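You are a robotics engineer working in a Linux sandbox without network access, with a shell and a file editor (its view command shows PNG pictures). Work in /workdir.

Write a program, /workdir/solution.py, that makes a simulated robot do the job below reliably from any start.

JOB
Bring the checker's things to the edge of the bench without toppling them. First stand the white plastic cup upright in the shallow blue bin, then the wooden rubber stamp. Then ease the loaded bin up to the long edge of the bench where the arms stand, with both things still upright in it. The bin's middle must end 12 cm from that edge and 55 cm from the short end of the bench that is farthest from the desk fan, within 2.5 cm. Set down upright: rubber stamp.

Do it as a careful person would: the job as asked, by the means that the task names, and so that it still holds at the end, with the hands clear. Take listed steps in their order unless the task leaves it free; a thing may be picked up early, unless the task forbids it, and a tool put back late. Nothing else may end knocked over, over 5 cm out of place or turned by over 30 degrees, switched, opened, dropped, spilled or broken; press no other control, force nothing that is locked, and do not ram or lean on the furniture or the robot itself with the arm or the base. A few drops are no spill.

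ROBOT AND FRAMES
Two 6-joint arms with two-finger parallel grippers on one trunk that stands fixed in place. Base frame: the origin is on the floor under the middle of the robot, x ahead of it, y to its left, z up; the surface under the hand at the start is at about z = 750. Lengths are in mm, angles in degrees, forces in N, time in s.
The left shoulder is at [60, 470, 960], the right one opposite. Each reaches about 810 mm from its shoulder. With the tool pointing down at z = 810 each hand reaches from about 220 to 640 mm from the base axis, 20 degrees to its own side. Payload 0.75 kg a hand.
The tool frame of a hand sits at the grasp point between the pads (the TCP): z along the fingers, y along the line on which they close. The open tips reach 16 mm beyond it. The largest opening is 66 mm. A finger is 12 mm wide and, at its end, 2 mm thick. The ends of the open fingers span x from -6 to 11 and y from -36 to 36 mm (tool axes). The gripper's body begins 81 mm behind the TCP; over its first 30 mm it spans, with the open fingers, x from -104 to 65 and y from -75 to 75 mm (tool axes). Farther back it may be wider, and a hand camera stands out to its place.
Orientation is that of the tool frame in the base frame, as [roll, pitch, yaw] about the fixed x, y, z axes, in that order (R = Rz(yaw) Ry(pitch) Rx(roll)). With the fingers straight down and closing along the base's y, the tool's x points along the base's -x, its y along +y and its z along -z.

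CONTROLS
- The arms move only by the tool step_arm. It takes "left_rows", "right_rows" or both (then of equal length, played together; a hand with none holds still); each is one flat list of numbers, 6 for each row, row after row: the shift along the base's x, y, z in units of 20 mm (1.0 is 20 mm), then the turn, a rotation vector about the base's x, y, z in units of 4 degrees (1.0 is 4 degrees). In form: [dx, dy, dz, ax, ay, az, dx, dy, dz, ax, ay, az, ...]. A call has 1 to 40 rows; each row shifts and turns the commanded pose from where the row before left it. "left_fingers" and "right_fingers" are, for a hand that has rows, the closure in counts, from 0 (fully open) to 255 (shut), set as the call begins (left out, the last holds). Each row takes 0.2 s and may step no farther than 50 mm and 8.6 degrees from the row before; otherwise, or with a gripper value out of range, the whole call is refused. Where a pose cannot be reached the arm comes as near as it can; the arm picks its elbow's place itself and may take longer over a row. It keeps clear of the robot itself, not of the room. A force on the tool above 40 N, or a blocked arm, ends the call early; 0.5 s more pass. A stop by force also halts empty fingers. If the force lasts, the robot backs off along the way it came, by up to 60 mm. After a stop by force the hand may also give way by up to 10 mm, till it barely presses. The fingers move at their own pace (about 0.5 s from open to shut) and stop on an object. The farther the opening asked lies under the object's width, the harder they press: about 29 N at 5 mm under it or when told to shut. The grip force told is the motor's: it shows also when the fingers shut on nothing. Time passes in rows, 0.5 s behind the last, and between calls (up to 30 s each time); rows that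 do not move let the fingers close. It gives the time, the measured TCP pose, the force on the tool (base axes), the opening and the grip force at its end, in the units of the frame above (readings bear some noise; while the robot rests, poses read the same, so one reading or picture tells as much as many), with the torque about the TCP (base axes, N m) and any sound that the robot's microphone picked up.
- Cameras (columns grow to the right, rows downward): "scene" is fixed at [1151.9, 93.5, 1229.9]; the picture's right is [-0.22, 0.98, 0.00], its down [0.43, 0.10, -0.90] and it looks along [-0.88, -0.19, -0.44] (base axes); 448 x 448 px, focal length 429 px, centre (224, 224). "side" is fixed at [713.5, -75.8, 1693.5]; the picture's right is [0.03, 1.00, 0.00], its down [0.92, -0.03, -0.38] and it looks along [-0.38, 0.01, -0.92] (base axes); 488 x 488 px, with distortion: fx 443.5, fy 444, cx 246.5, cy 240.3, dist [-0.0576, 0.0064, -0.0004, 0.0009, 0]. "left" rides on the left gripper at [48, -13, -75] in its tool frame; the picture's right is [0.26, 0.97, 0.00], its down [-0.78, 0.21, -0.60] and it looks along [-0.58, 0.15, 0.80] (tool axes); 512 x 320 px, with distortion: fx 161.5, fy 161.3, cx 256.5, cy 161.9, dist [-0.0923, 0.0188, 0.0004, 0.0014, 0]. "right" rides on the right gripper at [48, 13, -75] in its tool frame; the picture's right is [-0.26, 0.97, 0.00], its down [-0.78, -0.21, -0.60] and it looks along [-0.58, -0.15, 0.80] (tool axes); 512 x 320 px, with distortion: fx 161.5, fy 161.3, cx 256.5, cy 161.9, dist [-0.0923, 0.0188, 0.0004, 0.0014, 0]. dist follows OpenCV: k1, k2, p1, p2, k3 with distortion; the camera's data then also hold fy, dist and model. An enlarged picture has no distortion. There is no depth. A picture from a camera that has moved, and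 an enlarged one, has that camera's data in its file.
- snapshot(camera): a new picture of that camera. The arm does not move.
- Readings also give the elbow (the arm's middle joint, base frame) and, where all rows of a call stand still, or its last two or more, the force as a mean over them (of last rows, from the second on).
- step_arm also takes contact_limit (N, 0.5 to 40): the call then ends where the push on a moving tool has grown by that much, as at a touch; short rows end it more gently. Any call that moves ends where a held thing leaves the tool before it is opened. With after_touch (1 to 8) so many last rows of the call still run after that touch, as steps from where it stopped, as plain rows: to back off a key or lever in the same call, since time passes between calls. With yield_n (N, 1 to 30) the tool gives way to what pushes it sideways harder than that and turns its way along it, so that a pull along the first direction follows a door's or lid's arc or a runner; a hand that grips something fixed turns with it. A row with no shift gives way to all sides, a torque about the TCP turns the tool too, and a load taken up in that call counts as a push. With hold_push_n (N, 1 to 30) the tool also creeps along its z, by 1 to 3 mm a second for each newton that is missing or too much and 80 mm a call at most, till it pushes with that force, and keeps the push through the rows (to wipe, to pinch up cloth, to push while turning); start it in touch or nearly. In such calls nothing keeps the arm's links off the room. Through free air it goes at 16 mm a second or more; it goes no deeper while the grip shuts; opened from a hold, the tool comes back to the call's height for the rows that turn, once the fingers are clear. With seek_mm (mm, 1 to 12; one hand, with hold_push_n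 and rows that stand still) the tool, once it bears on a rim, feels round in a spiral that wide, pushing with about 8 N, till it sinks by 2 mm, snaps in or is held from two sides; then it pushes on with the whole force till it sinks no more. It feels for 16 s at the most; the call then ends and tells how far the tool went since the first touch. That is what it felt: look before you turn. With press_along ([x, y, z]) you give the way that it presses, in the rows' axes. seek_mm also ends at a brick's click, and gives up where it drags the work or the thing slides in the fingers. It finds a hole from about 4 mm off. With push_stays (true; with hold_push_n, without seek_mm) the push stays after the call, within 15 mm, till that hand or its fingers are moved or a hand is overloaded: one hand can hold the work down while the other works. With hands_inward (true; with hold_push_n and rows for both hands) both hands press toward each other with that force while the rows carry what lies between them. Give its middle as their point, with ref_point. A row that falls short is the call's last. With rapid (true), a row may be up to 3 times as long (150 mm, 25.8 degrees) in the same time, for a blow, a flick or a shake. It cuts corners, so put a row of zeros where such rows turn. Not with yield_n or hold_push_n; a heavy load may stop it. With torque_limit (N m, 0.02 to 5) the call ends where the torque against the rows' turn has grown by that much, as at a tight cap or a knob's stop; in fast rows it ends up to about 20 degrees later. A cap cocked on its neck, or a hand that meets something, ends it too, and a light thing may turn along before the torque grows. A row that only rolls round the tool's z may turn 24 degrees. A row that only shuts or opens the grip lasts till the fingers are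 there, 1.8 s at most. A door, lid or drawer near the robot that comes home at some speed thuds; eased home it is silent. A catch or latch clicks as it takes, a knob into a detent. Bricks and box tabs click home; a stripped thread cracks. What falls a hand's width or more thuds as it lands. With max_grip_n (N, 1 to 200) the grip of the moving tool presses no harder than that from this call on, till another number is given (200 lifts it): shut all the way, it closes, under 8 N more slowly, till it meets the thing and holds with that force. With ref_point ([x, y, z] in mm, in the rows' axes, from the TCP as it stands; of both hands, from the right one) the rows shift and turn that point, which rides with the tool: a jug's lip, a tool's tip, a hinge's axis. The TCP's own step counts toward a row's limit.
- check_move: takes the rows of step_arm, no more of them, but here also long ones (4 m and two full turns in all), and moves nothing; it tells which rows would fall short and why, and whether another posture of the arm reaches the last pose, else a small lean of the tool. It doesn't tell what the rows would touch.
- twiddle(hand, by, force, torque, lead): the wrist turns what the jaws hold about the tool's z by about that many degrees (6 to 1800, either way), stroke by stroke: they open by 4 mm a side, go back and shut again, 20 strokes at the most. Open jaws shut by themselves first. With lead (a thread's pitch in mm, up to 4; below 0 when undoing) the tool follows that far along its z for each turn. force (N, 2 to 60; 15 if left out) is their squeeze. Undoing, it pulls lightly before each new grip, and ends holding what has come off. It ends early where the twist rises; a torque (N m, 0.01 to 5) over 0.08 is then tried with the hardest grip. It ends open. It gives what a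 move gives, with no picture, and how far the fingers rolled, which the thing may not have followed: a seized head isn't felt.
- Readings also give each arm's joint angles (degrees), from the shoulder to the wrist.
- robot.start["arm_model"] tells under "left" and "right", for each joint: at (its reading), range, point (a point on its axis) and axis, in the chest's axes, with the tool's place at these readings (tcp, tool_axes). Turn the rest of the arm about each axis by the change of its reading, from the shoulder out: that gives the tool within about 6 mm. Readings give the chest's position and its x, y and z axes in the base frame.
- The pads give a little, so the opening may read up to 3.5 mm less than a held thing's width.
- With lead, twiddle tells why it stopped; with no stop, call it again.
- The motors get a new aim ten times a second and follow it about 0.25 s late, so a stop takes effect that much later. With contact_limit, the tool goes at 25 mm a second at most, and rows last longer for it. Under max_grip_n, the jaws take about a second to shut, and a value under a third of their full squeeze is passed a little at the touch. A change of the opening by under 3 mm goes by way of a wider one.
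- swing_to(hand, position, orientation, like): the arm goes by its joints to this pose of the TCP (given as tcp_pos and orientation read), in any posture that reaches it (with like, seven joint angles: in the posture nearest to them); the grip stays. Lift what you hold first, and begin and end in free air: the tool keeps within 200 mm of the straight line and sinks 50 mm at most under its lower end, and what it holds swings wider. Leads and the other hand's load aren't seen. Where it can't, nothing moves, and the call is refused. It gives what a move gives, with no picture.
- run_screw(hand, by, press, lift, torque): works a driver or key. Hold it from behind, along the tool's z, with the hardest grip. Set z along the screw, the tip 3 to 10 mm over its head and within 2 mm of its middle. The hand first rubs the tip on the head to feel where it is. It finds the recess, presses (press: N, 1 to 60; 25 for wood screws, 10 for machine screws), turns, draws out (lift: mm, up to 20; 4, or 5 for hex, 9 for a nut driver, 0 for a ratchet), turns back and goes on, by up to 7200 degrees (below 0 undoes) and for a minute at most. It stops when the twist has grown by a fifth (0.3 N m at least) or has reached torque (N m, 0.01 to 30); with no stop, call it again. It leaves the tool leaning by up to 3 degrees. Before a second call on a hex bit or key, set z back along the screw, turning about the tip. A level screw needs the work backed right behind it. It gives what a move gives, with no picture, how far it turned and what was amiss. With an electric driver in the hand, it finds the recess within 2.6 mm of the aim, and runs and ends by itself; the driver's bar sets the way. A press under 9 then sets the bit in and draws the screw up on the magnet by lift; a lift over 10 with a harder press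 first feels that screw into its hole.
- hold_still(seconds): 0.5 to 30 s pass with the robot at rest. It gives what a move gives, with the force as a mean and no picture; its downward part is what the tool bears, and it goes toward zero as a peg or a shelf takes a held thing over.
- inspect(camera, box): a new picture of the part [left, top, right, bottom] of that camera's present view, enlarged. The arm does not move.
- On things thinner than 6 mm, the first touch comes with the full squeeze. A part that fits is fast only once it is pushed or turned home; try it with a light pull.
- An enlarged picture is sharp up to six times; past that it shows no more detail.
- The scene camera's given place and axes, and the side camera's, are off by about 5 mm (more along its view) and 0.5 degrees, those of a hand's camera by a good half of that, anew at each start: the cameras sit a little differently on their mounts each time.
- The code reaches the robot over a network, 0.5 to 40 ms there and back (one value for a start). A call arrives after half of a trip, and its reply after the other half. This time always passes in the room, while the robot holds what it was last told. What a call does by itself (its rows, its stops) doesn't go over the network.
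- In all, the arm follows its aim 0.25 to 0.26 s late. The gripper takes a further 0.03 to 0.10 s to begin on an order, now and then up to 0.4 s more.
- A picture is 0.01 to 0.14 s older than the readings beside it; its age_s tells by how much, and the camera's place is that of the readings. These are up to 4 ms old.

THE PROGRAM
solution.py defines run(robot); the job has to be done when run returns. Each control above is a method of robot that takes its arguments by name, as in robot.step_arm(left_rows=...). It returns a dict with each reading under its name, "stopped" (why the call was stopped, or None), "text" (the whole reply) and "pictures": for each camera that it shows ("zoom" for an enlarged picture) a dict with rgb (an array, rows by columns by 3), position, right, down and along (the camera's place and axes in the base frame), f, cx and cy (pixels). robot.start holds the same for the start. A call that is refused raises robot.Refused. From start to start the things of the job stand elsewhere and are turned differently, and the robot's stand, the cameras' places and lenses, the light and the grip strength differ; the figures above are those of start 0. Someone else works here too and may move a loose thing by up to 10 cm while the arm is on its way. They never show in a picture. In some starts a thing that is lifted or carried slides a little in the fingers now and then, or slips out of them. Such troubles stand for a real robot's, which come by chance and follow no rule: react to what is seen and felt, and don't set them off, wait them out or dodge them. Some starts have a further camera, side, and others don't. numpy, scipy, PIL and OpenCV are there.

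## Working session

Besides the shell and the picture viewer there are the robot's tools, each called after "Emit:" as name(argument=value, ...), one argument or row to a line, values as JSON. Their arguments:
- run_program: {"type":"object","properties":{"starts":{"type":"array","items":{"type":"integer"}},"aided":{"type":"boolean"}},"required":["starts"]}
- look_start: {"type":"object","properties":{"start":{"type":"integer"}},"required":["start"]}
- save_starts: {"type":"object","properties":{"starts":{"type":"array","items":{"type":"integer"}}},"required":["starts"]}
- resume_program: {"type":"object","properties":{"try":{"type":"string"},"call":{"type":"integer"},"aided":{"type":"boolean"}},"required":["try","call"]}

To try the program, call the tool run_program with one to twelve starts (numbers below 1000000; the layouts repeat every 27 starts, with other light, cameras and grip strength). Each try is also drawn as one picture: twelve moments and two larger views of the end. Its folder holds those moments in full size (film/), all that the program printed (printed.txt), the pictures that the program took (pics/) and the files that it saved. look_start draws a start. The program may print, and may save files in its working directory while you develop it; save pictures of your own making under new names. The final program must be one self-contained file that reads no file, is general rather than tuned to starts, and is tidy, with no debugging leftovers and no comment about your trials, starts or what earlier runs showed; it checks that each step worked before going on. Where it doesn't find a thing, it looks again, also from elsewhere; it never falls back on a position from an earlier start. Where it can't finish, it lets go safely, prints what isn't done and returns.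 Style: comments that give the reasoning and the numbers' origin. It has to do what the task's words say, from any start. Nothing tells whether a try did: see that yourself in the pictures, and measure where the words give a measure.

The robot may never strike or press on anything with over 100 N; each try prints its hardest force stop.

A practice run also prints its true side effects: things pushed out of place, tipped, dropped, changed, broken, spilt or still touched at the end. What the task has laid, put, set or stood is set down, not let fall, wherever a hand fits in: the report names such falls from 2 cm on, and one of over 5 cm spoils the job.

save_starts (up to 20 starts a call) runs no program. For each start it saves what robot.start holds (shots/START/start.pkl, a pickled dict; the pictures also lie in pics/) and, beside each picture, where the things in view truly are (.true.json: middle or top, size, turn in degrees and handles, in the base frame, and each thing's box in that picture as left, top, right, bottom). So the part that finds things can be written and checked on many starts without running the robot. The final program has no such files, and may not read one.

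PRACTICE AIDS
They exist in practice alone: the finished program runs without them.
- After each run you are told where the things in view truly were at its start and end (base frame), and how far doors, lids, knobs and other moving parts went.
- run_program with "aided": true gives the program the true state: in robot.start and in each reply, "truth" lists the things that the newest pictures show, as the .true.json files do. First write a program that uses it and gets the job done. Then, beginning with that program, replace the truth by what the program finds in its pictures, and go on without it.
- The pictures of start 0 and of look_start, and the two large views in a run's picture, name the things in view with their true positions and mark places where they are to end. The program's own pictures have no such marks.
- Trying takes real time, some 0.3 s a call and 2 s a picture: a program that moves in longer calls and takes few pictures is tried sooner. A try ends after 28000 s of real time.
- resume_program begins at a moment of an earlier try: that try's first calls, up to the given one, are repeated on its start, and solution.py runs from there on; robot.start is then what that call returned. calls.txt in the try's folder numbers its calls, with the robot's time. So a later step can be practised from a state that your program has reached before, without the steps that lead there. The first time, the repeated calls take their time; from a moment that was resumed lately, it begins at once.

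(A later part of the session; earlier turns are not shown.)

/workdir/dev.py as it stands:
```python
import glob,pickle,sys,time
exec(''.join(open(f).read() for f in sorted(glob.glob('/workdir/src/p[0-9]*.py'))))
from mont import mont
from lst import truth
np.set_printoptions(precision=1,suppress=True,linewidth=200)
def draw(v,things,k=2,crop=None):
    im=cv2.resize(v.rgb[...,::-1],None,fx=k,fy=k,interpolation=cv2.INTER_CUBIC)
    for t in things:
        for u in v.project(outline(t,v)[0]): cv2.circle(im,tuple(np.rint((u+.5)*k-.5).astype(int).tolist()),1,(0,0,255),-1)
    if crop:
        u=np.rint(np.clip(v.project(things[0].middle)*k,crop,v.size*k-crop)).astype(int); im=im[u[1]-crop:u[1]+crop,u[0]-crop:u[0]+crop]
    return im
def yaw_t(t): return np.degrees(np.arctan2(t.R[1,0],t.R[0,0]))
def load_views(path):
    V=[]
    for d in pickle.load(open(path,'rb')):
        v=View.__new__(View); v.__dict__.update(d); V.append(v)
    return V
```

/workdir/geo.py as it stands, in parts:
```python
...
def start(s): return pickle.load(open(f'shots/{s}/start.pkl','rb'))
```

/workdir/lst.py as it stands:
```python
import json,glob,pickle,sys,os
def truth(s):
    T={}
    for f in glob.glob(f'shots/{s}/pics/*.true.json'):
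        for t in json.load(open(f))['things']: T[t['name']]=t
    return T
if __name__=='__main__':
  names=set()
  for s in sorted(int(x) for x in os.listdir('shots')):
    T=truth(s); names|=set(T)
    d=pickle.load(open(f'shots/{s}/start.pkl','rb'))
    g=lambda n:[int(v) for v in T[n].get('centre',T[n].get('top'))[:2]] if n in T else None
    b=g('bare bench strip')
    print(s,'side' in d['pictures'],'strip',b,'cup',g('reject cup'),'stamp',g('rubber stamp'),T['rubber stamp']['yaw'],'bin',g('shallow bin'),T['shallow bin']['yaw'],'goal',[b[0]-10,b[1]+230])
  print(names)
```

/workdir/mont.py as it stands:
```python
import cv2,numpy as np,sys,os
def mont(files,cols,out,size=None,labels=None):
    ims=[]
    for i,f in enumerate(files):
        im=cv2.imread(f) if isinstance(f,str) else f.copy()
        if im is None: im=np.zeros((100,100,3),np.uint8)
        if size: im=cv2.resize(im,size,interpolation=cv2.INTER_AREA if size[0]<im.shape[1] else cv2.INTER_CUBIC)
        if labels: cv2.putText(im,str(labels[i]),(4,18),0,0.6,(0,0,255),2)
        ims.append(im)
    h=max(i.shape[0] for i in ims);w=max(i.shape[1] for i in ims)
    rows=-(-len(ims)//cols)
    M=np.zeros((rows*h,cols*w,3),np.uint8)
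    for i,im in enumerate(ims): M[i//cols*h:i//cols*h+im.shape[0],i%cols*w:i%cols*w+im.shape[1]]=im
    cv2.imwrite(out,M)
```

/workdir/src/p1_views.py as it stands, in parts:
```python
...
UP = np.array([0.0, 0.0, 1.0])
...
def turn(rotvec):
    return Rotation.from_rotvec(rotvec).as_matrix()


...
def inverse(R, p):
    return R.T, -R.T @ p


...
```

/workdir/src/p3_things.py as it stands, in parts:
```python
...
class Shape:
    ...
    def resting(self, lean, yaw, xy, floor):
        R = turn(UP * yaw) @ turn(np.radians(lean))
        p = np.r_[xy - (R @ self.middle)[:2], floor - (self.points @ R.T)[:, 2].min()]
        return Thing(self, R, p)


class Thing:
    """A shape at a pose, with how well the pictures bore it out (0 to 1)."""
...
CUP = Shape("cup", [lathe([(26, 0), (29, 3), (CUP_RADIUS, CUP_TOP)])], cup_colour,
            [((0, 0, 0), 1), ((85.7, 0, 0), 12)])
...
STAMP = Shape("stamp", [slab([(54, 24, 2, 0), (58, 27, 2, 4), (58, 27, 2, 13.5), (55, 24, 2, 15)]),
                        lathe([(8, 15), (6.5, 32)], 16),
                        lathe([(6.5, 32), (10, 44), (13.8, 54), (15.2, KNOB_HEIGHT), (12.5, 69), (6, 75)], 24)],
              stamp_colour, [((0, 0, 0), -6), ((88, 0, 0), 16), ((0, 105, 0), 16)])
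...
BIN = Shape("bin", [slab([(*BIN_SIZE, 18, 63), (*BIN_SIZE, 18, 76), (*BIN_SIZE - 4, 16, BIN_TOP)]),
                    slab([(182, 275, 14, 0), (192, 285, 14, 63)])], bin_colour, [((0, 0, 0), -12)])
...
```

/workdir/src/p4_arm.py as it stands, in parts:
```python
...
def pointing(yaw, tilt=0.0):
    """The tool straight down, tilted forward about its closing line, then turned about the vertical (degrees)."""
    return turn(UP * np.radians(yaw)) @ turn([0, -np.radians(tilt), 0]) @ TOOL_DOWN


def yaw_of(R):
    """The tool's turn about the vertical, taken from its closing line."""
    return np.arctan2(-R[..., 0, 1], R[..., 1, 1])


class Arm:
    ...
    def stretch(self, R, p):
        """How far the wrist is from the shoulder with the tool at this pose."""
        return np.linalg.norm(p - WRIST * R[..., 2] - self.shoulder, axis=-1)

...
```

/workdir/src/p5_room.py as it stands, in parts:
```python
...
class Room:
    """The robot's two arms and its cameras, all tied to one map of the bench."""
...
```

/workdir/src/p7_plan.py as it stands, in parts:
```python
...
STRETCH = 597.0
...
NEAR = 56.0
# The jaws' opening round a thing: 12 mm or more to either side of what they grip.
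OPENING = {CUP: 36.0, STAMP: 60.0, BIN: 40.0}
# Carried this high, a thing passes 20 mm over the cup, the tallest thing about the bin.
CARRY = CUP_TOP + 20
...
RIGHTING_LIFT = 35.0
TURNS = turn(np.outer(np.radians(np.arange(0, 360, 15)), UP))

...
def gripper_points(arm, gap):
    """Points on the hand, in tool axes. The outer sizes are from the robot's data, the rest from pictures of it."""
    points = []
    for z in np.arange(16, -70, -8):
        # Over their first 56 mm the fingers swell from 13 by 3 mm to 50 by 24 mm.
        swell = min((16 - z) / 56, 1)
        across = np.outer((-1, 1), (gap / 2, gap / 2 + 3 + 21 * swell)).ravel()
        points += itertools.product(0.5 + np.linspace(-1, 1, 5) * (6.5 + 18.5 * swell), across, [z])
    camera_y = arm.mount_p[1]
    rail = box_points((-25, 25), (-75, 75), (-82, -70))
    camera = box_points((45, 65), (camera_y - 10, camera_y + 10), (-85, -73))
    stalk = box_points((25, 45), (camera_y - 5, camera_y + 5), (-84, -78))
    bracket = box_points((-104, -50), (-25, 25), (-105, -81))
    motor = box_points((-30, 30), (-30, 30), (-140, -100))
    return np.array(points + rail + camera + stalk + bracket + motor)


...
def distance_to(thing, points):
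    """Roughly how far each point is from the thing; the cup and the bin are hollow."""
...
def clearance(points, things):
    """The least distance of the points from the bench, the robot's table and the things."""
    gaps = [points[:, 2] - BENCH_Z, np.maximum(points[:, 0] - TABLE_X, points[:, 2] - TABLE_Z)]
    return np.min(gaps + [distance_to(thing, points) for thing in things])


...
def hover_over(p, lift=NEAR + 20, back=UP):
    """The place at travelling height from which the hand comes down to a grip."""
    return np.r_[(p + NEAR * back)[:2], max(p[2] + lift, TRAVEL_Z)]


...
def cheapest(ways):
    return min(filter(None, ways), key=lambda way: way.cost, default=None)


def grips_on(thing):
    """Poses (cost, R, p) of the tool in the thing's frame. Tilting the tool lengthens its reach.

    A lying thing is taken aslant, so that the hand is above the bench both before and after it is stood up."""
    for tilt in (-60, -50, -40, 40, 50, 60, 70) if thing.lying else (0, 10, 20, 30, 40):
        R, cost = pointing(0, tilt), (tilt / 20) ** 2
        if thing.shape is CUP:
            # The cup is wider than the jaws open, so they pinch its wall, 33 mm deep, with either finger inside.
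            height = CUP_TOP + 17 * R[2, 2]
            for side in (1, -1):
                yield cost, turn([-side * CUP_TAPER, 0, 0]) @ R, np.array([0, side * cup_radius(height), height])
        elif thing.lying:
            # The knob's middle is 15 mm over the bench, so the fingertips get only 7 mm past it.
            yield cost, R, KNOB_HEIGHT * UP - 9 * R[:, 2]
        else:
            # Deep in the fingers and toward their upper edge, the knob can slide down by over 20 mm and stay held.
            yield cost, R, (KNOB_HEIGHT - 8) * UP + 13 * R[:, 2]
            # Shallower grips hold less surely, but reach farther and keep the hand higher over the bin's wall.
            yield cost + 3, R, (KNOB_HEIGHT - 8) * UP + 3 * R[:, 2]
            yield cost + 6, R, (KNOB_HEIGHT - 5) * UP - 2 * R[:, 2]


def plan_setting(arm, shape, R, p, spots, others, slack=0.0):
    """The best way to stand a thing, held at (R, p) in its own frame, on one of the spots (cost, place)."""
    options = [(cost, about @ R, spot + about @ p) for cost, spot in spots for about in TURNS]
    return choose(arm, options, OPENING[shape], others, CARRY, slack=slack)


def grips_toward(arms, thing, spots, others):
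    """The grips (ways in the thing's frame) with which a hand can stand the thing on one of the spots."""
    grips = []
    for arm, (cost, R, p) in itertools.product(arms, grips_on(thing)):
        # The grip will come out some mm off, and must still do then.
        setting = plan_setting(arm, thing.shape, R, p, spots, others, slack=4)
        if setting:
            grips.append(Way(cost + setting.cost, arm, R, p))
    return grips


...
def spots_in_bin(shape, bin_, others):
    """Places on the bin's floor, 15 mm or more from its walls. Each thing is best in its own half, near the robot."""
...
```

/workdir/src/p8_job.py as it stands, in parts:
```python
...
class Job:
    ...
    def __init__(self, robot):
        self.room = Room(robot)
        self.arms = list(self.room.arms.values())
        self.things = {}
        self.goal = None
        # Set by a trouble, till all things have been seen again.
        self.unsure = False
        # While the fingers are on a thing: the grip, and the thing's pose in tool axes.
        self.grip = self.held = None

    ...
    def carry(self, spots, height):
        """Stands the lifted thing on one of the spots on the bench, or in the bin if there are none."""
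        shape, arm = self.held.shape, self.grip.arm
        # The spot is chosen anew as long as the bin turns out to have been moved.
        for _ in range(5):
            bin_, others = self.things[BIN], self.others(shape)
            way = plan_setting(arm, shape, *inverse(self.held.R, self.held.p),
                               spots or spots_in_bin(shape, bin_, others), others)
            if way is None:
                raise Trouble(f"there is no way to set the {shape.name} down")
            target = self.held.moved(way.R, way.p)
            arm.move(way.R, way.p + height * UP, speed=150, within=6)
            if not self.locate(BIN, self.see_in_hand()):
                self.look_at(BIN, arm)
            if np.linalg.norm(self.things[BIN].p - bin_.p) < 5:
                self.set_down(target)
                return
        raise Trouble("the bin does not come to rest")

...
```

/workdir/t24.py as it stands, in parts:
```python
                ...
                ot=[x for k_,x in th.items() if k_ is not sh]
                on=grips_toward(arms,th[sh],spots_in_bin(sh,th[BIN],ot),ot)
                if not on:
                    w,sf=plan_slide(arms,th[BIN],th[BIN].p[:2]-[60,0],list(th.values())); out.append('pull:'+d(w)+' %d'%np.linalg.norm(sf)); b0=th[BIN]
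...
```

View /workdir/v/a.png

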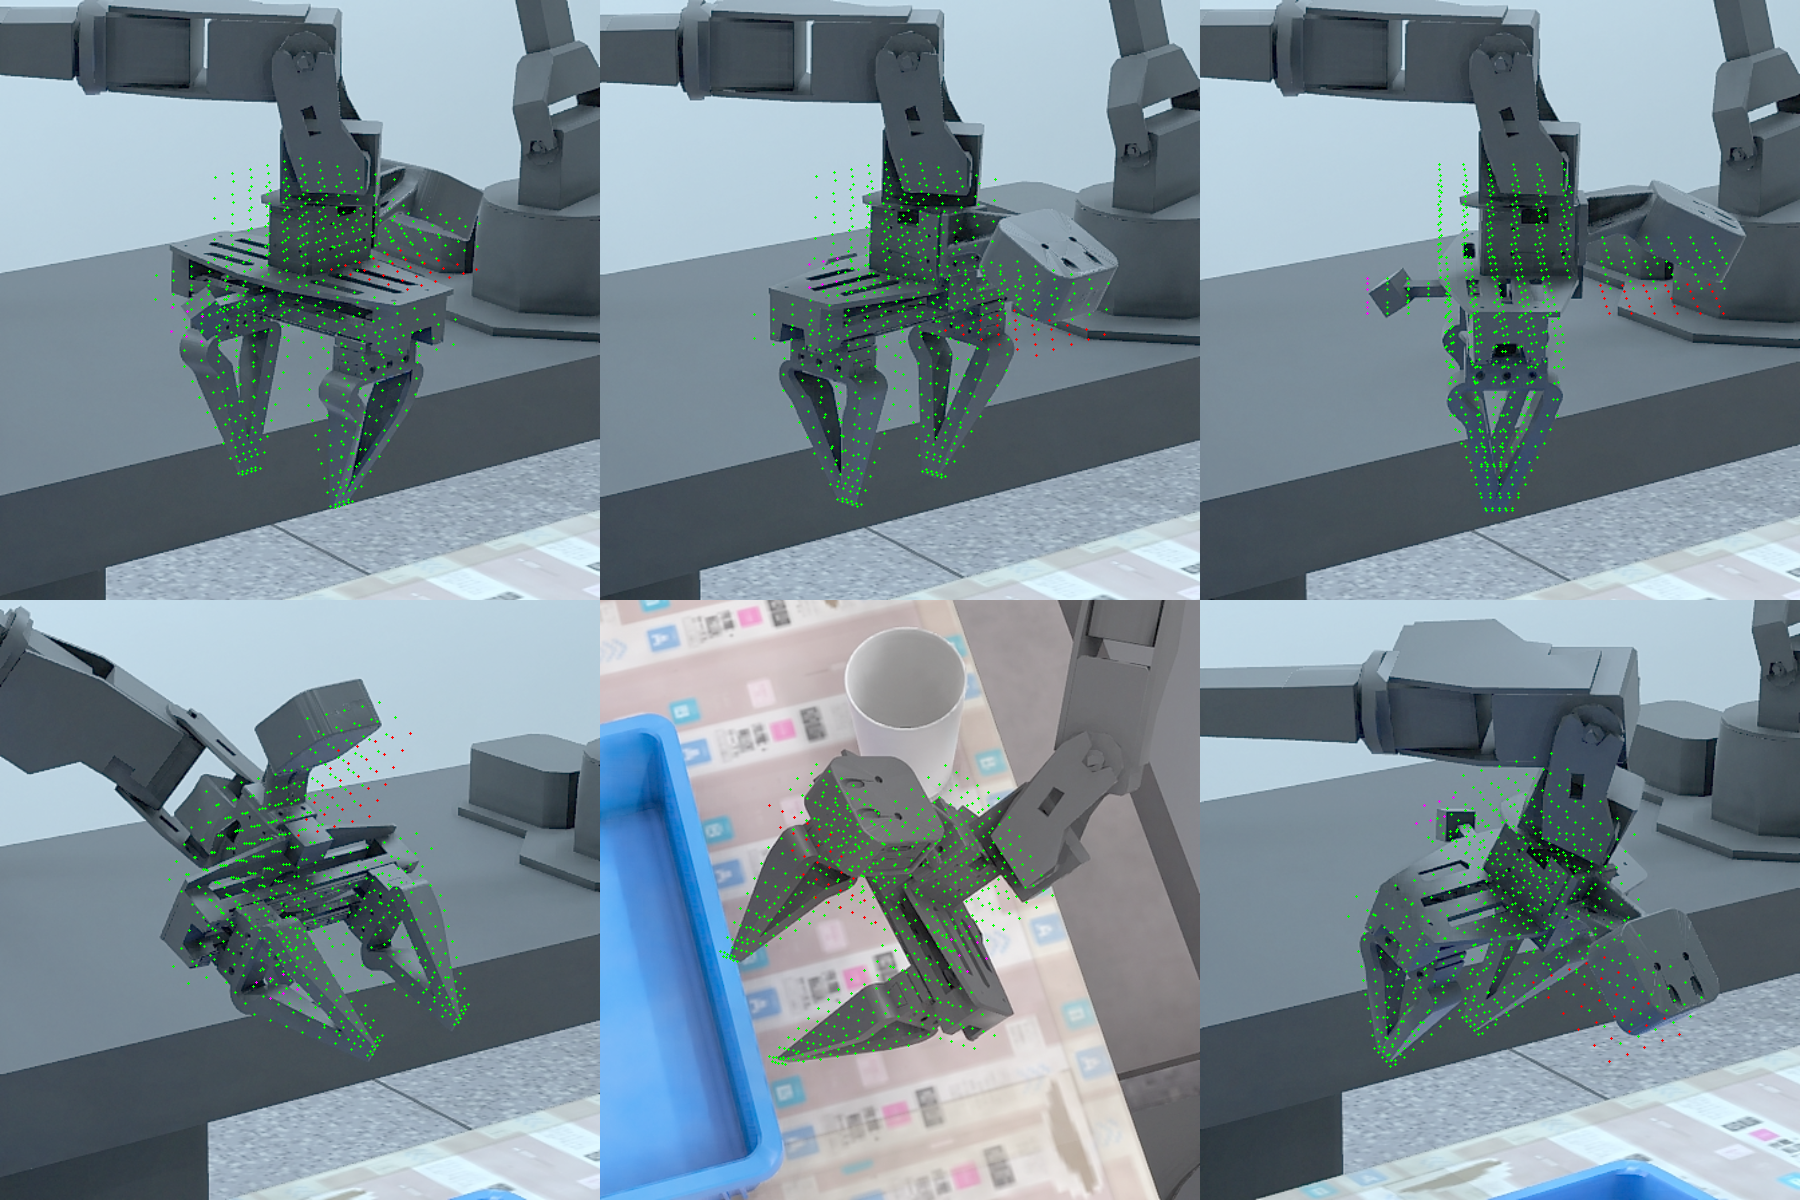

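```bash
cd /workdir && python3 - <<'EOF'
def sub(f,a,b,n=1):
    s=open(f).read(); assert s.count(a)>=1,(f,a); open(f,'w').write(s.replace(a,b) if n==0 else s.replace(a,b,n))
f='src/p7_plan.py'
sub(f,'''        # Over their first 56 mm the fingers swell from 13 by 3 mm to 50 by 24 mm.
        swell = min((16 - z) / 56, 1)
        across = np.outer((-1, 1), (gap / 2, gap / 2 + 3 + 21 * swell)).ravel()
        points += itertools.product(0.5 + np.linspace(-1, 1, 5) * (6.5 + 18.5 * swell), across, [z])
''','''        # Over its first 56 mm a finger's face widens from 12 to 50 mm, and its narrow back rises from 3 to 24 mm.
        swell = min((16 - z) / 56, 1)
        for half_width, y in ((6 + 19 * swell, gap / 2), (6 + 4 * swell, gap / 2 + 3 + 21 * swell)):
            points += itertools.product(np.linspace(-half_width, half_width, 5), (-y, y), [z])
''')
sub(f,'''# The jaws' opening round a thing: 12 mm or more to either side of what they grip.
OPENING = {CUP: 36.0, STAMP: 60.0, BIN: 40.0}''','''# The jaws' opening round a thing: 10 mm or more to either side of what they grip.
OPENING = {CUP: 36.0, STAMP: 52.0, BIN: 40.0}''')
EOF
python3 t24.py 0 0 | sed 's/| b:.*|/|/' | grep -E "^(2|4|5|7|8|9|12|17|20) "
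```

```text
2 | c:r 0.3 t11 y18 >y45 [-40. -88.] | s:l 8.8 t40 y-39 d-9 >y-30 [20. 66.] | 2
4 | c:r 1.5 t20 y26 >y0 [-40. -66.] | pull:r 2.4 t20 y90 60 | s:l 16.5 t0 y-23 d-21 >y-45 [-167.  232.] RELAY [390. 150.] | s:r 9.5 t40 y59 d-9 >y59 [ 0. 66.] | 2
5 | c:r 0.9 t11 y23 >y-15 [-40. -66.] | s:r 6.3 t40 y60 d-19 >y45 [ 0. 66.] | 1
7 | c:r 0.4 t11 y25 >y45 [-40. -88.] | s:r 3.3 t20 y54 d-20 >y29 [-40.  44.] | 1
8 | c:r 1.1 t20 y61 >y29 [-40. -88.] | s:l 15.6 t0 y-37 d-20 >y-59 [-271.  158.] RELAY [340.  50.] | s:r 8.6 t30 y60 d-9 >y14 [-40.  44.] | 3
9 | c:r 1.6 t20 y31 >y45 [-40. -88.] | pull:r 2.4 t20 y89 60 | s:l 4.0 t30 y-45 d-19 >y-45 [ 0. 66.] | 2
12 | c:r 1.0 t11 y44 >y-14 [-40. -66.] | s:r 9.3 t40 y48 d-9 >y45 [20. 44.] | 2
17 | c:r 0.9 t11 y36 >y75 [-20. -88.] | s:l 3.1 t20 y-34 d-20 >y-30 [-40.  66.] | 2
20 | c:r 1.3 t20 y19 >y45 [-40. -88.] | s:l 19.8 t0 y-33 d-20 >y-45 [-235.  211.] RELAY [390. 100.] | s:r 12.8 t40 y59 d-1 >y14 [-20.  44.] | 2
```

```bash
cd /workdir && cat > t32.py <<'EOF'
from dev import *
s=int(sys.argv[1]); T=truth(s)
class Rb: start=pickle.load(open(f'shots/{s}/start.pkl','rb'))
arms=list(Room(Rb).arms.values())
mk=lambda sh,n: sh.resting((0,0,0),np.radians(T[n]['yaw']),np.array(T[n]['centre'][:2]),750)
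b=mk(BIN,'shallow bin'); cup=Thing(CUP,np.eye(3),b.p+[float(sys.argv[2]),float(sys.argv[3]),4]); ot=[b,cup]
st=Thing(STAMP,np.eye(3),np.zeros(3))
print(b.p)
for arm in arms:
  hand=gripper_points(arm,52)
  for tilt in(20,30,35,40,45,50,55):
    R=pointing(0,tilt)
    for name,p in(('deep',54*UP+13*R[:,2]),('mid',54*UP+3*R[:,2]),('shal',57*UP-2*R[:,2])):
      best=[]
      for c,spot in spots_in_bin(STAMP,b,ot):
        for ab in TURNS:
          R1,p1=ab@R,spot+ab@p
          sr=STRETCH-max(arm.stretch(R1,p1),arm.stretch(R1,hover_over(p1,CARRY)))
          if sr>-5:
            P=(hand@R1.T+p1+np.outer(np.linspace(0,76,5),UP)[:,None]).reshape(-1,3)
            cl=clearance(P,ot)-5
            k=np.min([distance_to(t,P) for t in ot],0).argmin()
            best.append((round(min(sr,cl),1),round(sr),round(cl),(spot-b.p)[:2].round(),round(np.degrees(yaw_of(R1))),hand[k%len(hand)],'cup' if distance_to(cup,P[k:k+1])<distance_to(b,P[k:k+1]) else 'bin'))
      if best: print(arm.name,tilt,name,*max(best,key=lambda x:x[0]))
EOF
python3 t32.py 4 -40 -88; python3 t32.py 9 -40 -88
```

```text
[617. -82. 750.]
left 35 deep -7.6 -3 -8 [-40.  88.] -45 [ 10.  50. -40.] bin
left 35 mid -6.0 1 -6 [-40.  88.] -45 [  9.4  47.  -32. ] bin
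left 35 shal -2.3 2 -2 [-40.  88.] -45 [  8.9  44.  -24. ] bin
left 40 deep -9.9 5 -10 [-40.  88.] -60 [ 55.  -22.8 -73. ] bin
left 40 mid -6.4 2 -6 [-40.  66.] -45 [ 55.   -2.8 -73. ] bin
left 40 shal -5.0 4 -5 [-40.  66.] -45 [ 25. -26. -40.] bin
left 45 deep -8.6 7 -9 [-40.  66.] -30 [ 25. -26. -56.] bin
left 45 mid -7.4 17 -7 [-40.  66.] -45 [ 25. -26. -48.] bin
left 45 shal -4.6 1 -5 [-20.  88.] -15 [  9.4  47.  -32. ] bin
left 50 deep -9.4 19 -9 [-40.  66.] -30 [ 25. -26. -56.] bin
left 50 mid -5.5 1 -5 [ 0. 66.] -45 [ 65.   -2.8 -85. ] bin
left 50 shal -5.8 -2 -6 [-20.  66.] -15 [ 45.   -2.8 -73. ] bin
left 55 deep -7.8 -2 -8 [-20.  44.] -60 [ 25. -50. -70.] bin
left 55 mid -7.0 -2 -7 [20. 66.] -45 [ 25.   37.5 -70. ] bin
left 55 shal -1.7 -2 -1 [20. 66.] -30 [ 25.   37.5 -70. ] bin
right 20 deep -3.5 -4 -3 [-40.   0.] 45 [ 10. -50. -64.] cup
right 20 mid -3.7 -3 -4 [-40.   0.] 45 [ 10. -50. -56.] cup
right 20 shal -3.0 -3 -3 [-40.   0.] 45 [ 10. -50. -48.] cup
right 30 deep -0.9 1 -1 [-40.  44.] 30 [ 25.  26. -48.] bin
right 30 mid 0.5 10 0 [-40.  22.] 15 [ 25.  26. -40.] bin
right 30 shal 1.9 3 2 [-20.  22.] 30 [ 25. -50. -70.] cup
right 35 deep 0.9 5 1 [-40.  22.] 0 [ 25. -26. -56.] bin
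right 35 mid -0.3 7 0 [-40.  22.] 0 [ 25. -26. -48.] bin
right 35 shal 2.2 4 2 [ 0. 22.] 45 [ 65.   22.8 -73. ] bin
right 40 deep 0.8 1 2 [ 0. 44.] 45 [ 65.   22.8 -85. ] bin
right 40 mid 1.7 2 2 [20. 22.] 45 [ 65.    2.8 -85. ] cup
right 40 shal 0.6 7 1 [ 0. 44.] 45 [ 65.   22.8 -73. ] bin
right 45 deep -1.1 -1 11 [20. 44.] 30 [ 65.   22.8 -85. ] bin
right 45 mid 4.6 5 5 [20. 44.] 30 [ 65.   22.8 -85. ] bin
right 45 shal 6.2 6 6 [20. 44.] 45 [  30.  -30. -100.] cup
right 50 deep 8.8 12 9 [20. 44.] 30 [ 25.  75. -82.] bin
right 50 mid 4.9 5 5 [20. 66.] 45 [ 25.  75. -70.] bin
right 50 shal 5.2 5 8 [40. 44.] 30 [  30.  -30. -120.] cup
right 55 deep 7.1 9 7 [20. 66.] 30 [ 25.  75. -82.] bin
right 55 mid 3.6 15 4 [40. 44.] 30 [  30.  -30. -140.] cup
right 55 shal 4.4 4 16 [40. 66.] 30 [ 25.  75. -82.] bin
[599. -51. 750.]
left 30 deep -1.7 -2 -1 [-40.  66.] -30 [ 25. -26. -48.] bin
left 30 mid -1.8 1 -2 [-40.  66.] -30 [ 25. -26. -40.] bin
left 30 shal 1.6 2 2 [-40.  66.] -30 [ 22.3 -26.  -32. ] bin
left 35 deep -4.1 13 -4 [-40.  66.] -30 [ 25. -26. -56.] bin
left 35 mid -2.5 3 -2 [-40.  88.] 0 [  4.7  47.  -32. ] bin
left 35 shal 2.2 6 2 [-20.  66.] -45 [ 65.  -22.8 -73. ] bin
left 40 deep 0.5 1 1 [ 0. 66.] -45 [ 65.   -2.8 -85. ] bin
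left 40 mid -2.9 -3 -2 [-40.  66.] 0 [ 25.  26. -48.] bin
left 40 shal 0.1 7 0 [-20.  66.] -15 [ 55.   -2.8 -73. ] bin
left 45 deep -2.4 -1 -2 [20. 66.] -45 [ 25.  50. -70.] bin
left 45 mid 3.5 3 4 [20. 66.] -30 [ 10.  50. -48.] bin
left 45 shal 1.5 6 2 [20. 66.] -30 [ 65.  -22.8 -85. ] bin
left 50 deep -6.3 -4 -6 [20. 44.] -30 [ 25.  75. -70.] bin
left 50 mid -1.1 2 -1 [40. 66.] -30 [ 25.  50. -70.] bin
left 50 shal 5.1 7 5 [20. 44.] -45 [ 25. -75. -70.] bin
left 55 deep -4.3 -4 3 [20. 22.] -45 [ 25. -75. -82.] bin
left 55 mid -0.2 3 0 [20. 22.] -45 [ 25. -75. -82.] bin
left 55 shal 1.1 6 1 [20. 22.] -45 [ 25. -75. -70.] bin
right 30 deep -2.3 0 -2 [-40.   0.] 0 [-10. -50. -40.] cup
right 30 mid 0.5 1 0 [-40.  22.] 15 [ 25.  26. -40.] bin
right 30 shal 1.6 11 2 [-40.  22.] 30 [ 22.3  26.  -32. ] bin
right 35 deep -1.0 3 -1 [-20.  22.] 60 [ 65.   22.8 -85. ] bin
right 35 mid -0.3 13 0 [-40.   0.] 0 [ 25. -26. -48.] bin
right 35 shal 1.2 1 2 [-20.  44.] 45 [ 65.    2.8 -73. ] bin
right 40 deep -1.8 4 -2 [-20.  44.] 60 [ 65.   22.8 -85. ] bin
right 40 mid -1.5 -1 2 [20. 22.] 45 [ 65.    2.8 -85. ] cup
right 40 shal 0.6 2 1 [ 0. 44.] 45 [ 65.   22.8 -73. ] bin
right 45 deep -1.4 7 -1 [20. 22.] 30 [  30.  -30. -110.] cup
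right 45 mid 3.4 6 3 [ 0. 44.] 60 [  30.  -30. -110.] cup
right 45 shal 2.9 8 3 [ 0. 44.] 60 [  30.  -30. -100.] cup
right 50 deep 5.2 5 9 [20. 44.] 30 [ 25.  75. -82.] bin
right 50 mid 1.6 12 2 [20. 44.] 30 [ 25. -75. -82.] cup
right 50 shal 5.1 8 5 [ 0. 66.] 60 [ 25.   62.5 -70. ] bin
right 55 deep 6.7 17 7 [20. 44.] 30 [ 25. -75. -82.] cup
right 55 mid 3.6 9 4 [40. 44.] 30 [  30.  -30. -140.] cup
right 55 shal 4.3 12 4 [40. 44.] 30 [  30.  -30. -130.] cup
```

```bash
cd /workdir && python3 - <<'EOF'
def sub(f,a,b,n=1):
    s=open(f).read(); assert s.count(a)>=1,(f,a); open(f,'w').write(s.replace(a,b) if n==0 else s.replace(a,b,n))
f='src/p7_plan.py'
sub(f,'else (0, 10, 20, 30, 40):','else (0, 10, 20, 30, 40, 50):')
sub(f,'def grips_toward(arms, thing, spots, others):','def grips_toward(arms, thing, spots, others, slack=SLACK):')
sub(f,'''        # The grip will come out some mm off, and must still do then.
        setting = plan_setting(arm, thing.shape, R, p, spots, others, slack=4)
''','''        setting = plan_setting(arm, thing.shape, R, p, spots, others, slack)
''')
sub(f,'def plan_setting(arm, shape, R, p, spots, others, slack=0.0):','def plan_setting(arm, shape, R, p, spots, others, slack):')
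sub(f,'TURNS = turn(','''# A grip comes out up to 3 mm off its plan, and must still do then.
SLACK = 3.0
TURNS = turn(''')
f='src/p8_job.py'
sub(f,'''            way = plan_setting(arm, shape, *inverse(self.held.R, self.held.p),
                               spots or spots_in_bin(shape, bin_, others), others)
            if way is None:
''','''            choice = spots or spots_in_bin(shape, bin_, others)
            ways = (plan_setting(arm, shape, *inverse(self.held.R, self.held.p), choice, others, slack)
                    for slack in (SLACK, 0, -SLACK))
            way = next(filter(None, ways), None)
            if way is None:
                self.slack += SLACK
''')
sub(f,'''        # While the fingers''','''        # Grows whenever a grip turns out too tight, so that the next plan is another.
        self.slack = SLACK
        # While the fingers''')
sub(f,'spots_in_bin(shape, bin_, others), others)\n            if not onward','spots_in_bin(shape, bin_, others), others, self.slack)\n            if not onward')
sub('t24.py','spots_in_bin(sh,th[BIN],ot),ot)\n                th[sh]','spots_in_bin(sh,th[BIN],ot),ot,SLACK)\n                th[sh]')
EOF
python3 t24.py 0 0 | sed 's/| b:.*|/|/' ;  for m in CUP STAMP; do for s in 1 2; do python3 t24.py $s 100 $m > /tmp/t24_$m$s.txt & done; wait; done; grep -H -E '!!!|pull' /tmp/t24_[CS]*[12].txt | cut -c1-220
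```

```text
0 | c:r 1.2 t20 y27 >y59 [-20. -88.] | s:l 2.6 t20 y-38 d-20 >y-15 [-40.  66.] | 2
1 | c:r 0.1 t4 y7 >y29 [-40. -88.] | s:l 8.3 t0 y-44 d-20 >y-60 [-227.  221.] RELAY [340.  50.] | s:r 1.3 t20 y59 d-20 >y29 [-20.  44.] | 3
2 | c:r 0.3 t11 y18 >y59 [-20. -88.] | s:l 6.7 t30 y-39 d-9 >y-45 [-20.  66.] | 2
3 | c:r 0.3 t11 y56 >y45 [-20. -88.] | s:l 8.9 t0 y-44 d-21 >y-59 [-238.  193.] RELAY [340.  50.] | s:r 1.9 t20 y59 d-20 >y14 [-40.  44.] | 3
4 | c:r 1.5 t20 y26 >y0 [-40. -66.] | pull:r 2.4 t20 y90 60 | s:l 14.1 t50 y-23 d-1 >y-45 [20. 44.] | 2
5 | c:r 0.9 t11 y23 >y-15 [-40. -66.] | s:r 6.3 t40 y60 d-19 >y29 [20. 66.] | 1
6 | c:r 1.1 t20 y55 >y59 [-20. -88.] | s:l 1.3 t20 y-50 d-20 >y-15 [-40.  66.] | 2
7 | c:r 0.4 t11 y25 >y59 [-20. -88.] | s:r 3.3 t20 y54 d-20 >y14 [-40.  44.] | 1
8 | c:r 1.1 t20 y61 >y29 [-40. -88.] | s:l 14.3 t0 y-37 d-20 >y-45 [-221.  208.] RELAY [390. 100.] | s:r 7.3 t50 y59 d-18 >y29 [20. 44.] | 3
9 | c:r 1.6 t20 y31 >y59 [-20. -88.] | pull:r 2.4 t20 y89 60 | s:l 4.0 t30 y-45 d-19 >y-45 [ 0. 66.] | 2
10 | c:r 0.3 t11 y60 >y59 [-20. -88.] | s:l 1.6 t20 y-46 d-20 >y-75 [-20.  88.] | 2
11 | c:r 0.4 t11 y23 >y59 [-20. -88.] | s:r 3.3 t30 y54 d-19 >y59 [-20.  44.] | 2
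12 | c:r 1.0 t11 y44 >y-14 [-40. -66.] | s:r 7.1 t50 y48 d-18 >y29 [20. 66.] | 2
13 | c:r 2.3 t20 y38 >y75 [-20. -88.] | s:l 1.2 t20 y-15 d-20 >y-15 [-40.  66.] | 2
14 | c:r 2.3 t30 y32 >y59 [-20. -88.] | s:l 1.3 t20 y-17 d-20 >y-15 [-40.  66.] | 2
15 | c:r 0.5 t11 y26 >y75 [-20. -88.] | s:r 4.0 t30 y58 d-19 >y59 [-20.  44.] | 2
16 | c:r 0.0 t4 y22 >y29 [-20. -88.] | s:r 3.6 t30 y60 d-19 >y59 [-20.  66.] | 1
17 | c:r 0.9 t11 y36 >y75 [-20. -88.] | s:l 3.1 t20 y-34 d-20 >y-14 [-40.  66.] | 2
18 | c:r 0.7 t11 y28 >y75 [-20. -88.] | s:l 2.1 t20 y-47 d-20 >y-14 [-40.  66.] | 2
19 | c:r 0.1 t4 y50 >y45 [-20. -88.] | s:l 8.2 t0 y-32 d-20 >y-59 [-210.  205.] RELAY [340.  50.] | s:r 1.2 t20 y60 d-20 >y29 [-20.  44.] | 3
20 | c:r 1.3 t20 y19 >y29 [-40. -88.] | s:l 18.9 t0 y-33 d-20 >y-60 [-285.  161.] RELAY [340.  50.] | s:r 11.9 t30 y59 d-2 >y0 [-40.  22.] | 3
21 | c:r 2.3 t20 y38 >y75 [-20. -88.] | s:l 1.5 t20 y-89 d-20 >y-15 [-40.  66.] | 2
22 | c:r 0.3 t11 y23 >y45 [-20. -88.] | s:l 8.7 t0 y-15 d-21 >y-59 [-296.  209.] RELAY [290.  50.] | s:r 1.7 t20 y60 d-20 >y14 [-40.  44.] | 3
23 | c:r 0.2 t4 y25 >y59 [-20. -88.] | s:l 8.4 t0 y-43 d-21 >y-59 [-236.  217.] RELAY [340.  50.] | s:r 1.4 t20 y60 d-20 >y14 [-40.  44.] | 3
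24 | c:r 1.9 t20 y56 >y75 [-20. -88.] | s:l 2.9 t20 y-45 d-20 >y-15 [-40.  66.] | 2
25 | c:r 0.5 t11 y52 >y75 [-20. -88.] | s:l 2.3 t20 y-36 d-20 >y-14 [-40.  66.] | 2
26 | c:r 0.0 t4 y48 >y29 [-20. -88.] | s:r 2.1 t20 y55 d-20 >y29 [-20.  66.] | 1
/tmp/t24_CUP1.txt:4 | cup [ 416. -381.] | c:r 1.5 t20 y12 >y0 [-40. -66.] | pull:r 2.4 t20 y90 60 | s:l 14.1 t50 y-23 d-1 >y-45 [20. 44.] | b:r 0.6 t10 y90 146 | b:l 0.5 t0 y0 212 | 3
/tmp/t24_CUP1.txt:9 | cup [ 343. -165.] | c:r 1.6 t20 y47 >y59 [-20. -88.] | pull:r 2.4 t20 y89 60 | s:l 4.0 t30 y-45 d-19 >y-45 [ 0. 66.] | b:r 0.8 t10 y89 179 | b:l 0.3 t0 y0 180 | 4
/tmp/t24_CUP2.txt:4 | cup [ 366. -427.] | c:r 1.5 t20 y-3 >y0 [-40. -66.] | pull:r 2.4 t20 y90 60 | s:l 14.1 t50 y-23 d-1 >y-45 [20. 44.] | b:r 0.6 t10 y90 146 | b:l 0.5 t0 y0 212 | 4
/tmp/t24_CUP2.txt:9 | cup [ 296. -239.] | c:r 1.6 t20 y47 >y59 [-20. -88.] | pull:r 2.4 t20 y89 60 | s:l 4.0 t30 y-45 d-19 >y-45 [ 0. 66.] | b:r 0.8 t10 y89 179 | b:l 0.3 t0 y0 180 | 4
/tmp/t24_STAMP1.txt:4 | stamp [436. 291.] | c:r 1.5 t20 y26 >y0 [-40. -66.] | pull:r 2.4 t20 y90 60 | s:l 14.1 t50 y-23 d-1 >y-45 [20. 44.] | b:r 0.6 t10 y90 146 | b:l 0.5 t0 y0 212 | 3
/tmp/t24_STAMP1.txt:9 | stamp [412.  82.] | c:r 1.6 t20 y31 >y59 [-20. -88.] | pull:r 2.4 t20 y89 60 | s:l 6.1 t30 y0 d-9 >y-45 [-20.  66.] | b:r 0.8 t10 y89 179 | b:l 0.3 t0 y0 180 | 4
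/tmp/t24_STAMP2.txt:4 | stamp [444. 122.] | c:r 1.5 t20 y26 >y0 [-40. -66.] | pull:r 2.4 t20 y90 60 | s:l 14.1 t50 y-39 d-1 >y-45 [20. 44.] | b:r 0.6 t10 y90 146 | b:l 0.5 t0 y0 212 | 4
/tmp/t24_STAMP2.txt:9 | stamp [390. 238.] | c:r 1.6 t20 y31 >y59 [-20. -88.] | pull:r 2.4 t20 y89 60 | s:l 4.0 t30 y-31 d-19 >y-45 [ 0. 66.] | b:r 0.8 t10 y89 179 | b:l 0.3 t0 y0 180 | 4
```

```bash
cd /workdir && cat > t33.py <<'EOF'
from dev import *
for s in map(int,sys.argv[1:]):
  T=truth(s)
  class Rb: start=pickle.load(open(f'shots/{s}/start.pkl','rb'))
  arms=list(Room(Rb).arms.values())
  mk=lambda sh,n: sh.resting((0,0,0),np.radians(T[n]['yaw']),np.array(T[n]['centre'][:2]),750)
  b=mk(BIN,'shallow bin'); st=Thing(STAMP,np.eye(3),np.zeros(3)); out=[]
  for x,y in((-40,-66),(-40,-88),(-20,-88),(0,-88),(20,-88),(40,-88),(-40,88),(0,88)):
    cup=Thing(CUP,np.eye(3),b.p+[x,y,4]); ot=[b,cup]
    c=cheapest(grips_toward(arms,cup,[(0,cup.p)],[b]))
    r=[cheapest(grips_toward(arms,st,spots_in_bin(STAMP,b,ot),ot,sl)) for sl in(3,6)]
    f=lambda w:'-' if w is None else '%s%.1f t%d'%(w.arm.name[0],w.cost,round(np.degrees(np.arccos(min(1,-w.R[2,2])))))
    out.append('(%d,%d) %s: %s / %s'%(x,y,f(c),f(r[0]),f(r[1])))
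  print(s,b.p[:2],*out,sep='\n   ')
EOF
python3 t33.py 4 9 20 > /tmp/a.txt & python3 t33.py 8 12 2 > /tmp/b.txt; wait; paste /tmp/a.txt /tmp/b.txt | column -t -s$'\t'
```

```text
bash: column: command not found
```

```bash
cd /workdir && paste /tmp/a.txt /tmp/b.txt
```

```text
4	8
   [617. -82.]	   [ 611. -108.]
   (-40,-66) r1.4 t20: - / -	   (-40,-66) r1.0 t20: r12.7 t40 / -
   (-40,-88) r1.5 t20: - / -	   (-40,-88) r1.0 t20: r7.3 t50 / r7.3 t50
   (-20,-88) r1.6 t20: r13.2 t30 / -	   (-20,-88) r1.1 t20: r9.0 t40 / r9.6 t40
   (0,-88) r2.4 t30: r13.0 t30 / -	   (0,-88) r1.6 t20: r6.2 t20 / r10.4 t30
   (20,-88) r3.0 t30: r7.0 t20 / r12.8 t30	   (20,-88) r2.4 t30: r4.9 t20 / r6.1 t20
   (40,-88) r4.1 t30: r6.3 t20 / r7.6 t20	   (40,-88) r3.0 t30: r4.2 t20 / r5.4 t20
   (-40,88) r6.1 t40: r5.2 t20 / r5.9 t20	   (-40,88) r4.7 t40: r4.1 t20 / r4.5 t20
   (0,88) l7.8 t50: r5.2 t20 / r5.9 t20	   (0,88) r7.0 t50: r4.1 t20 / r4.5 t20
9	12
   [599. -51.]	   [ 633. -166.]
   (-40,-66) r1.5 t20: - / -	   (-40,-66) r0.8 t11: r7.1 t50 / r7.1 t50
   (-40,-88) r1.7 t20: - / -	   (-40,-88) r1.0 t20: r3.9 t20 / r5.8 t40
   (-20,-88) r1.6 t20: - / -	   (-20,-88) r1.1 t20: r3.9 t20 / r4.5 t20
   (0,-88) r2.4 t30: - / -	   (0,-88) r1.5 t20: r3.5 t20 / r4.2 t20
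   (20,-88) r3.0 t30: r12.6 t30 / -	   (20,-88) r2.4 t30: r3.2 t20 / r3.9 t20
   (40,-88) r4.0 t30: r7.2 t20 / r12.1 t30	   (40,-88) r2.9 t30: r3.2 t20 / r3.7 t20
   (-40,88) l4.8 t40: r5.5 t20 / r6.4 t20	   (-40,88) r3.6 t30: r3.8 t20 / r4.0 t20
   (0,88) l5.2 t40: r5.5 t20 / r6.4 t20	   (0,88) r5.4 t40: r3.5 t20 / r3.9 t20
20	2
   [ 625. -111.]	   [545. -66.]
   (-40,-66) r1.2 t20: - / -	   (-40,-66) r0.3 t11: r4.2 t30 / r5.8 t40
   (-40,-88) r1.2 t20: r11.9 t30 / r14.7 t50	   (-40,-88) r0.4 t11: r3.3 t30 / r4.5 t30
   (-20,-88) r1.4 t20: r11.7 t30 / -	   (-20,-88) r0.3 t11: r3.3 t30 / r4.2 t30
   (0,-88) r2.2 t20: r8.7 t30 / r11.6 t30	   (0,-88) r0.7 t11: r3.3 t30 / r4.2 t30
   (20,-88) r2.7 t30: r5.7 t20 / r6.9 t20	   (20,-88) r1.1 t20: r3.0 t20 / r4.0 t20
   (40,-88) r3.7 t30: r5.0 t20 / r6.2 t20	   (40,-88) r1.5 t20: r2.9 t20 / r3.5 t20
   (-40,88) r5.2 t40: r4.6 t20 / r5.1 t20	   (-40,88) l3.6 t30: r3.4 t10 / r3.4 t10
   (0,88) r7.6 t50: r4.6 t20 / r5.1 t20	   (0,88) l3.6 t30: r3.3 t20 / r3.4 t10
```

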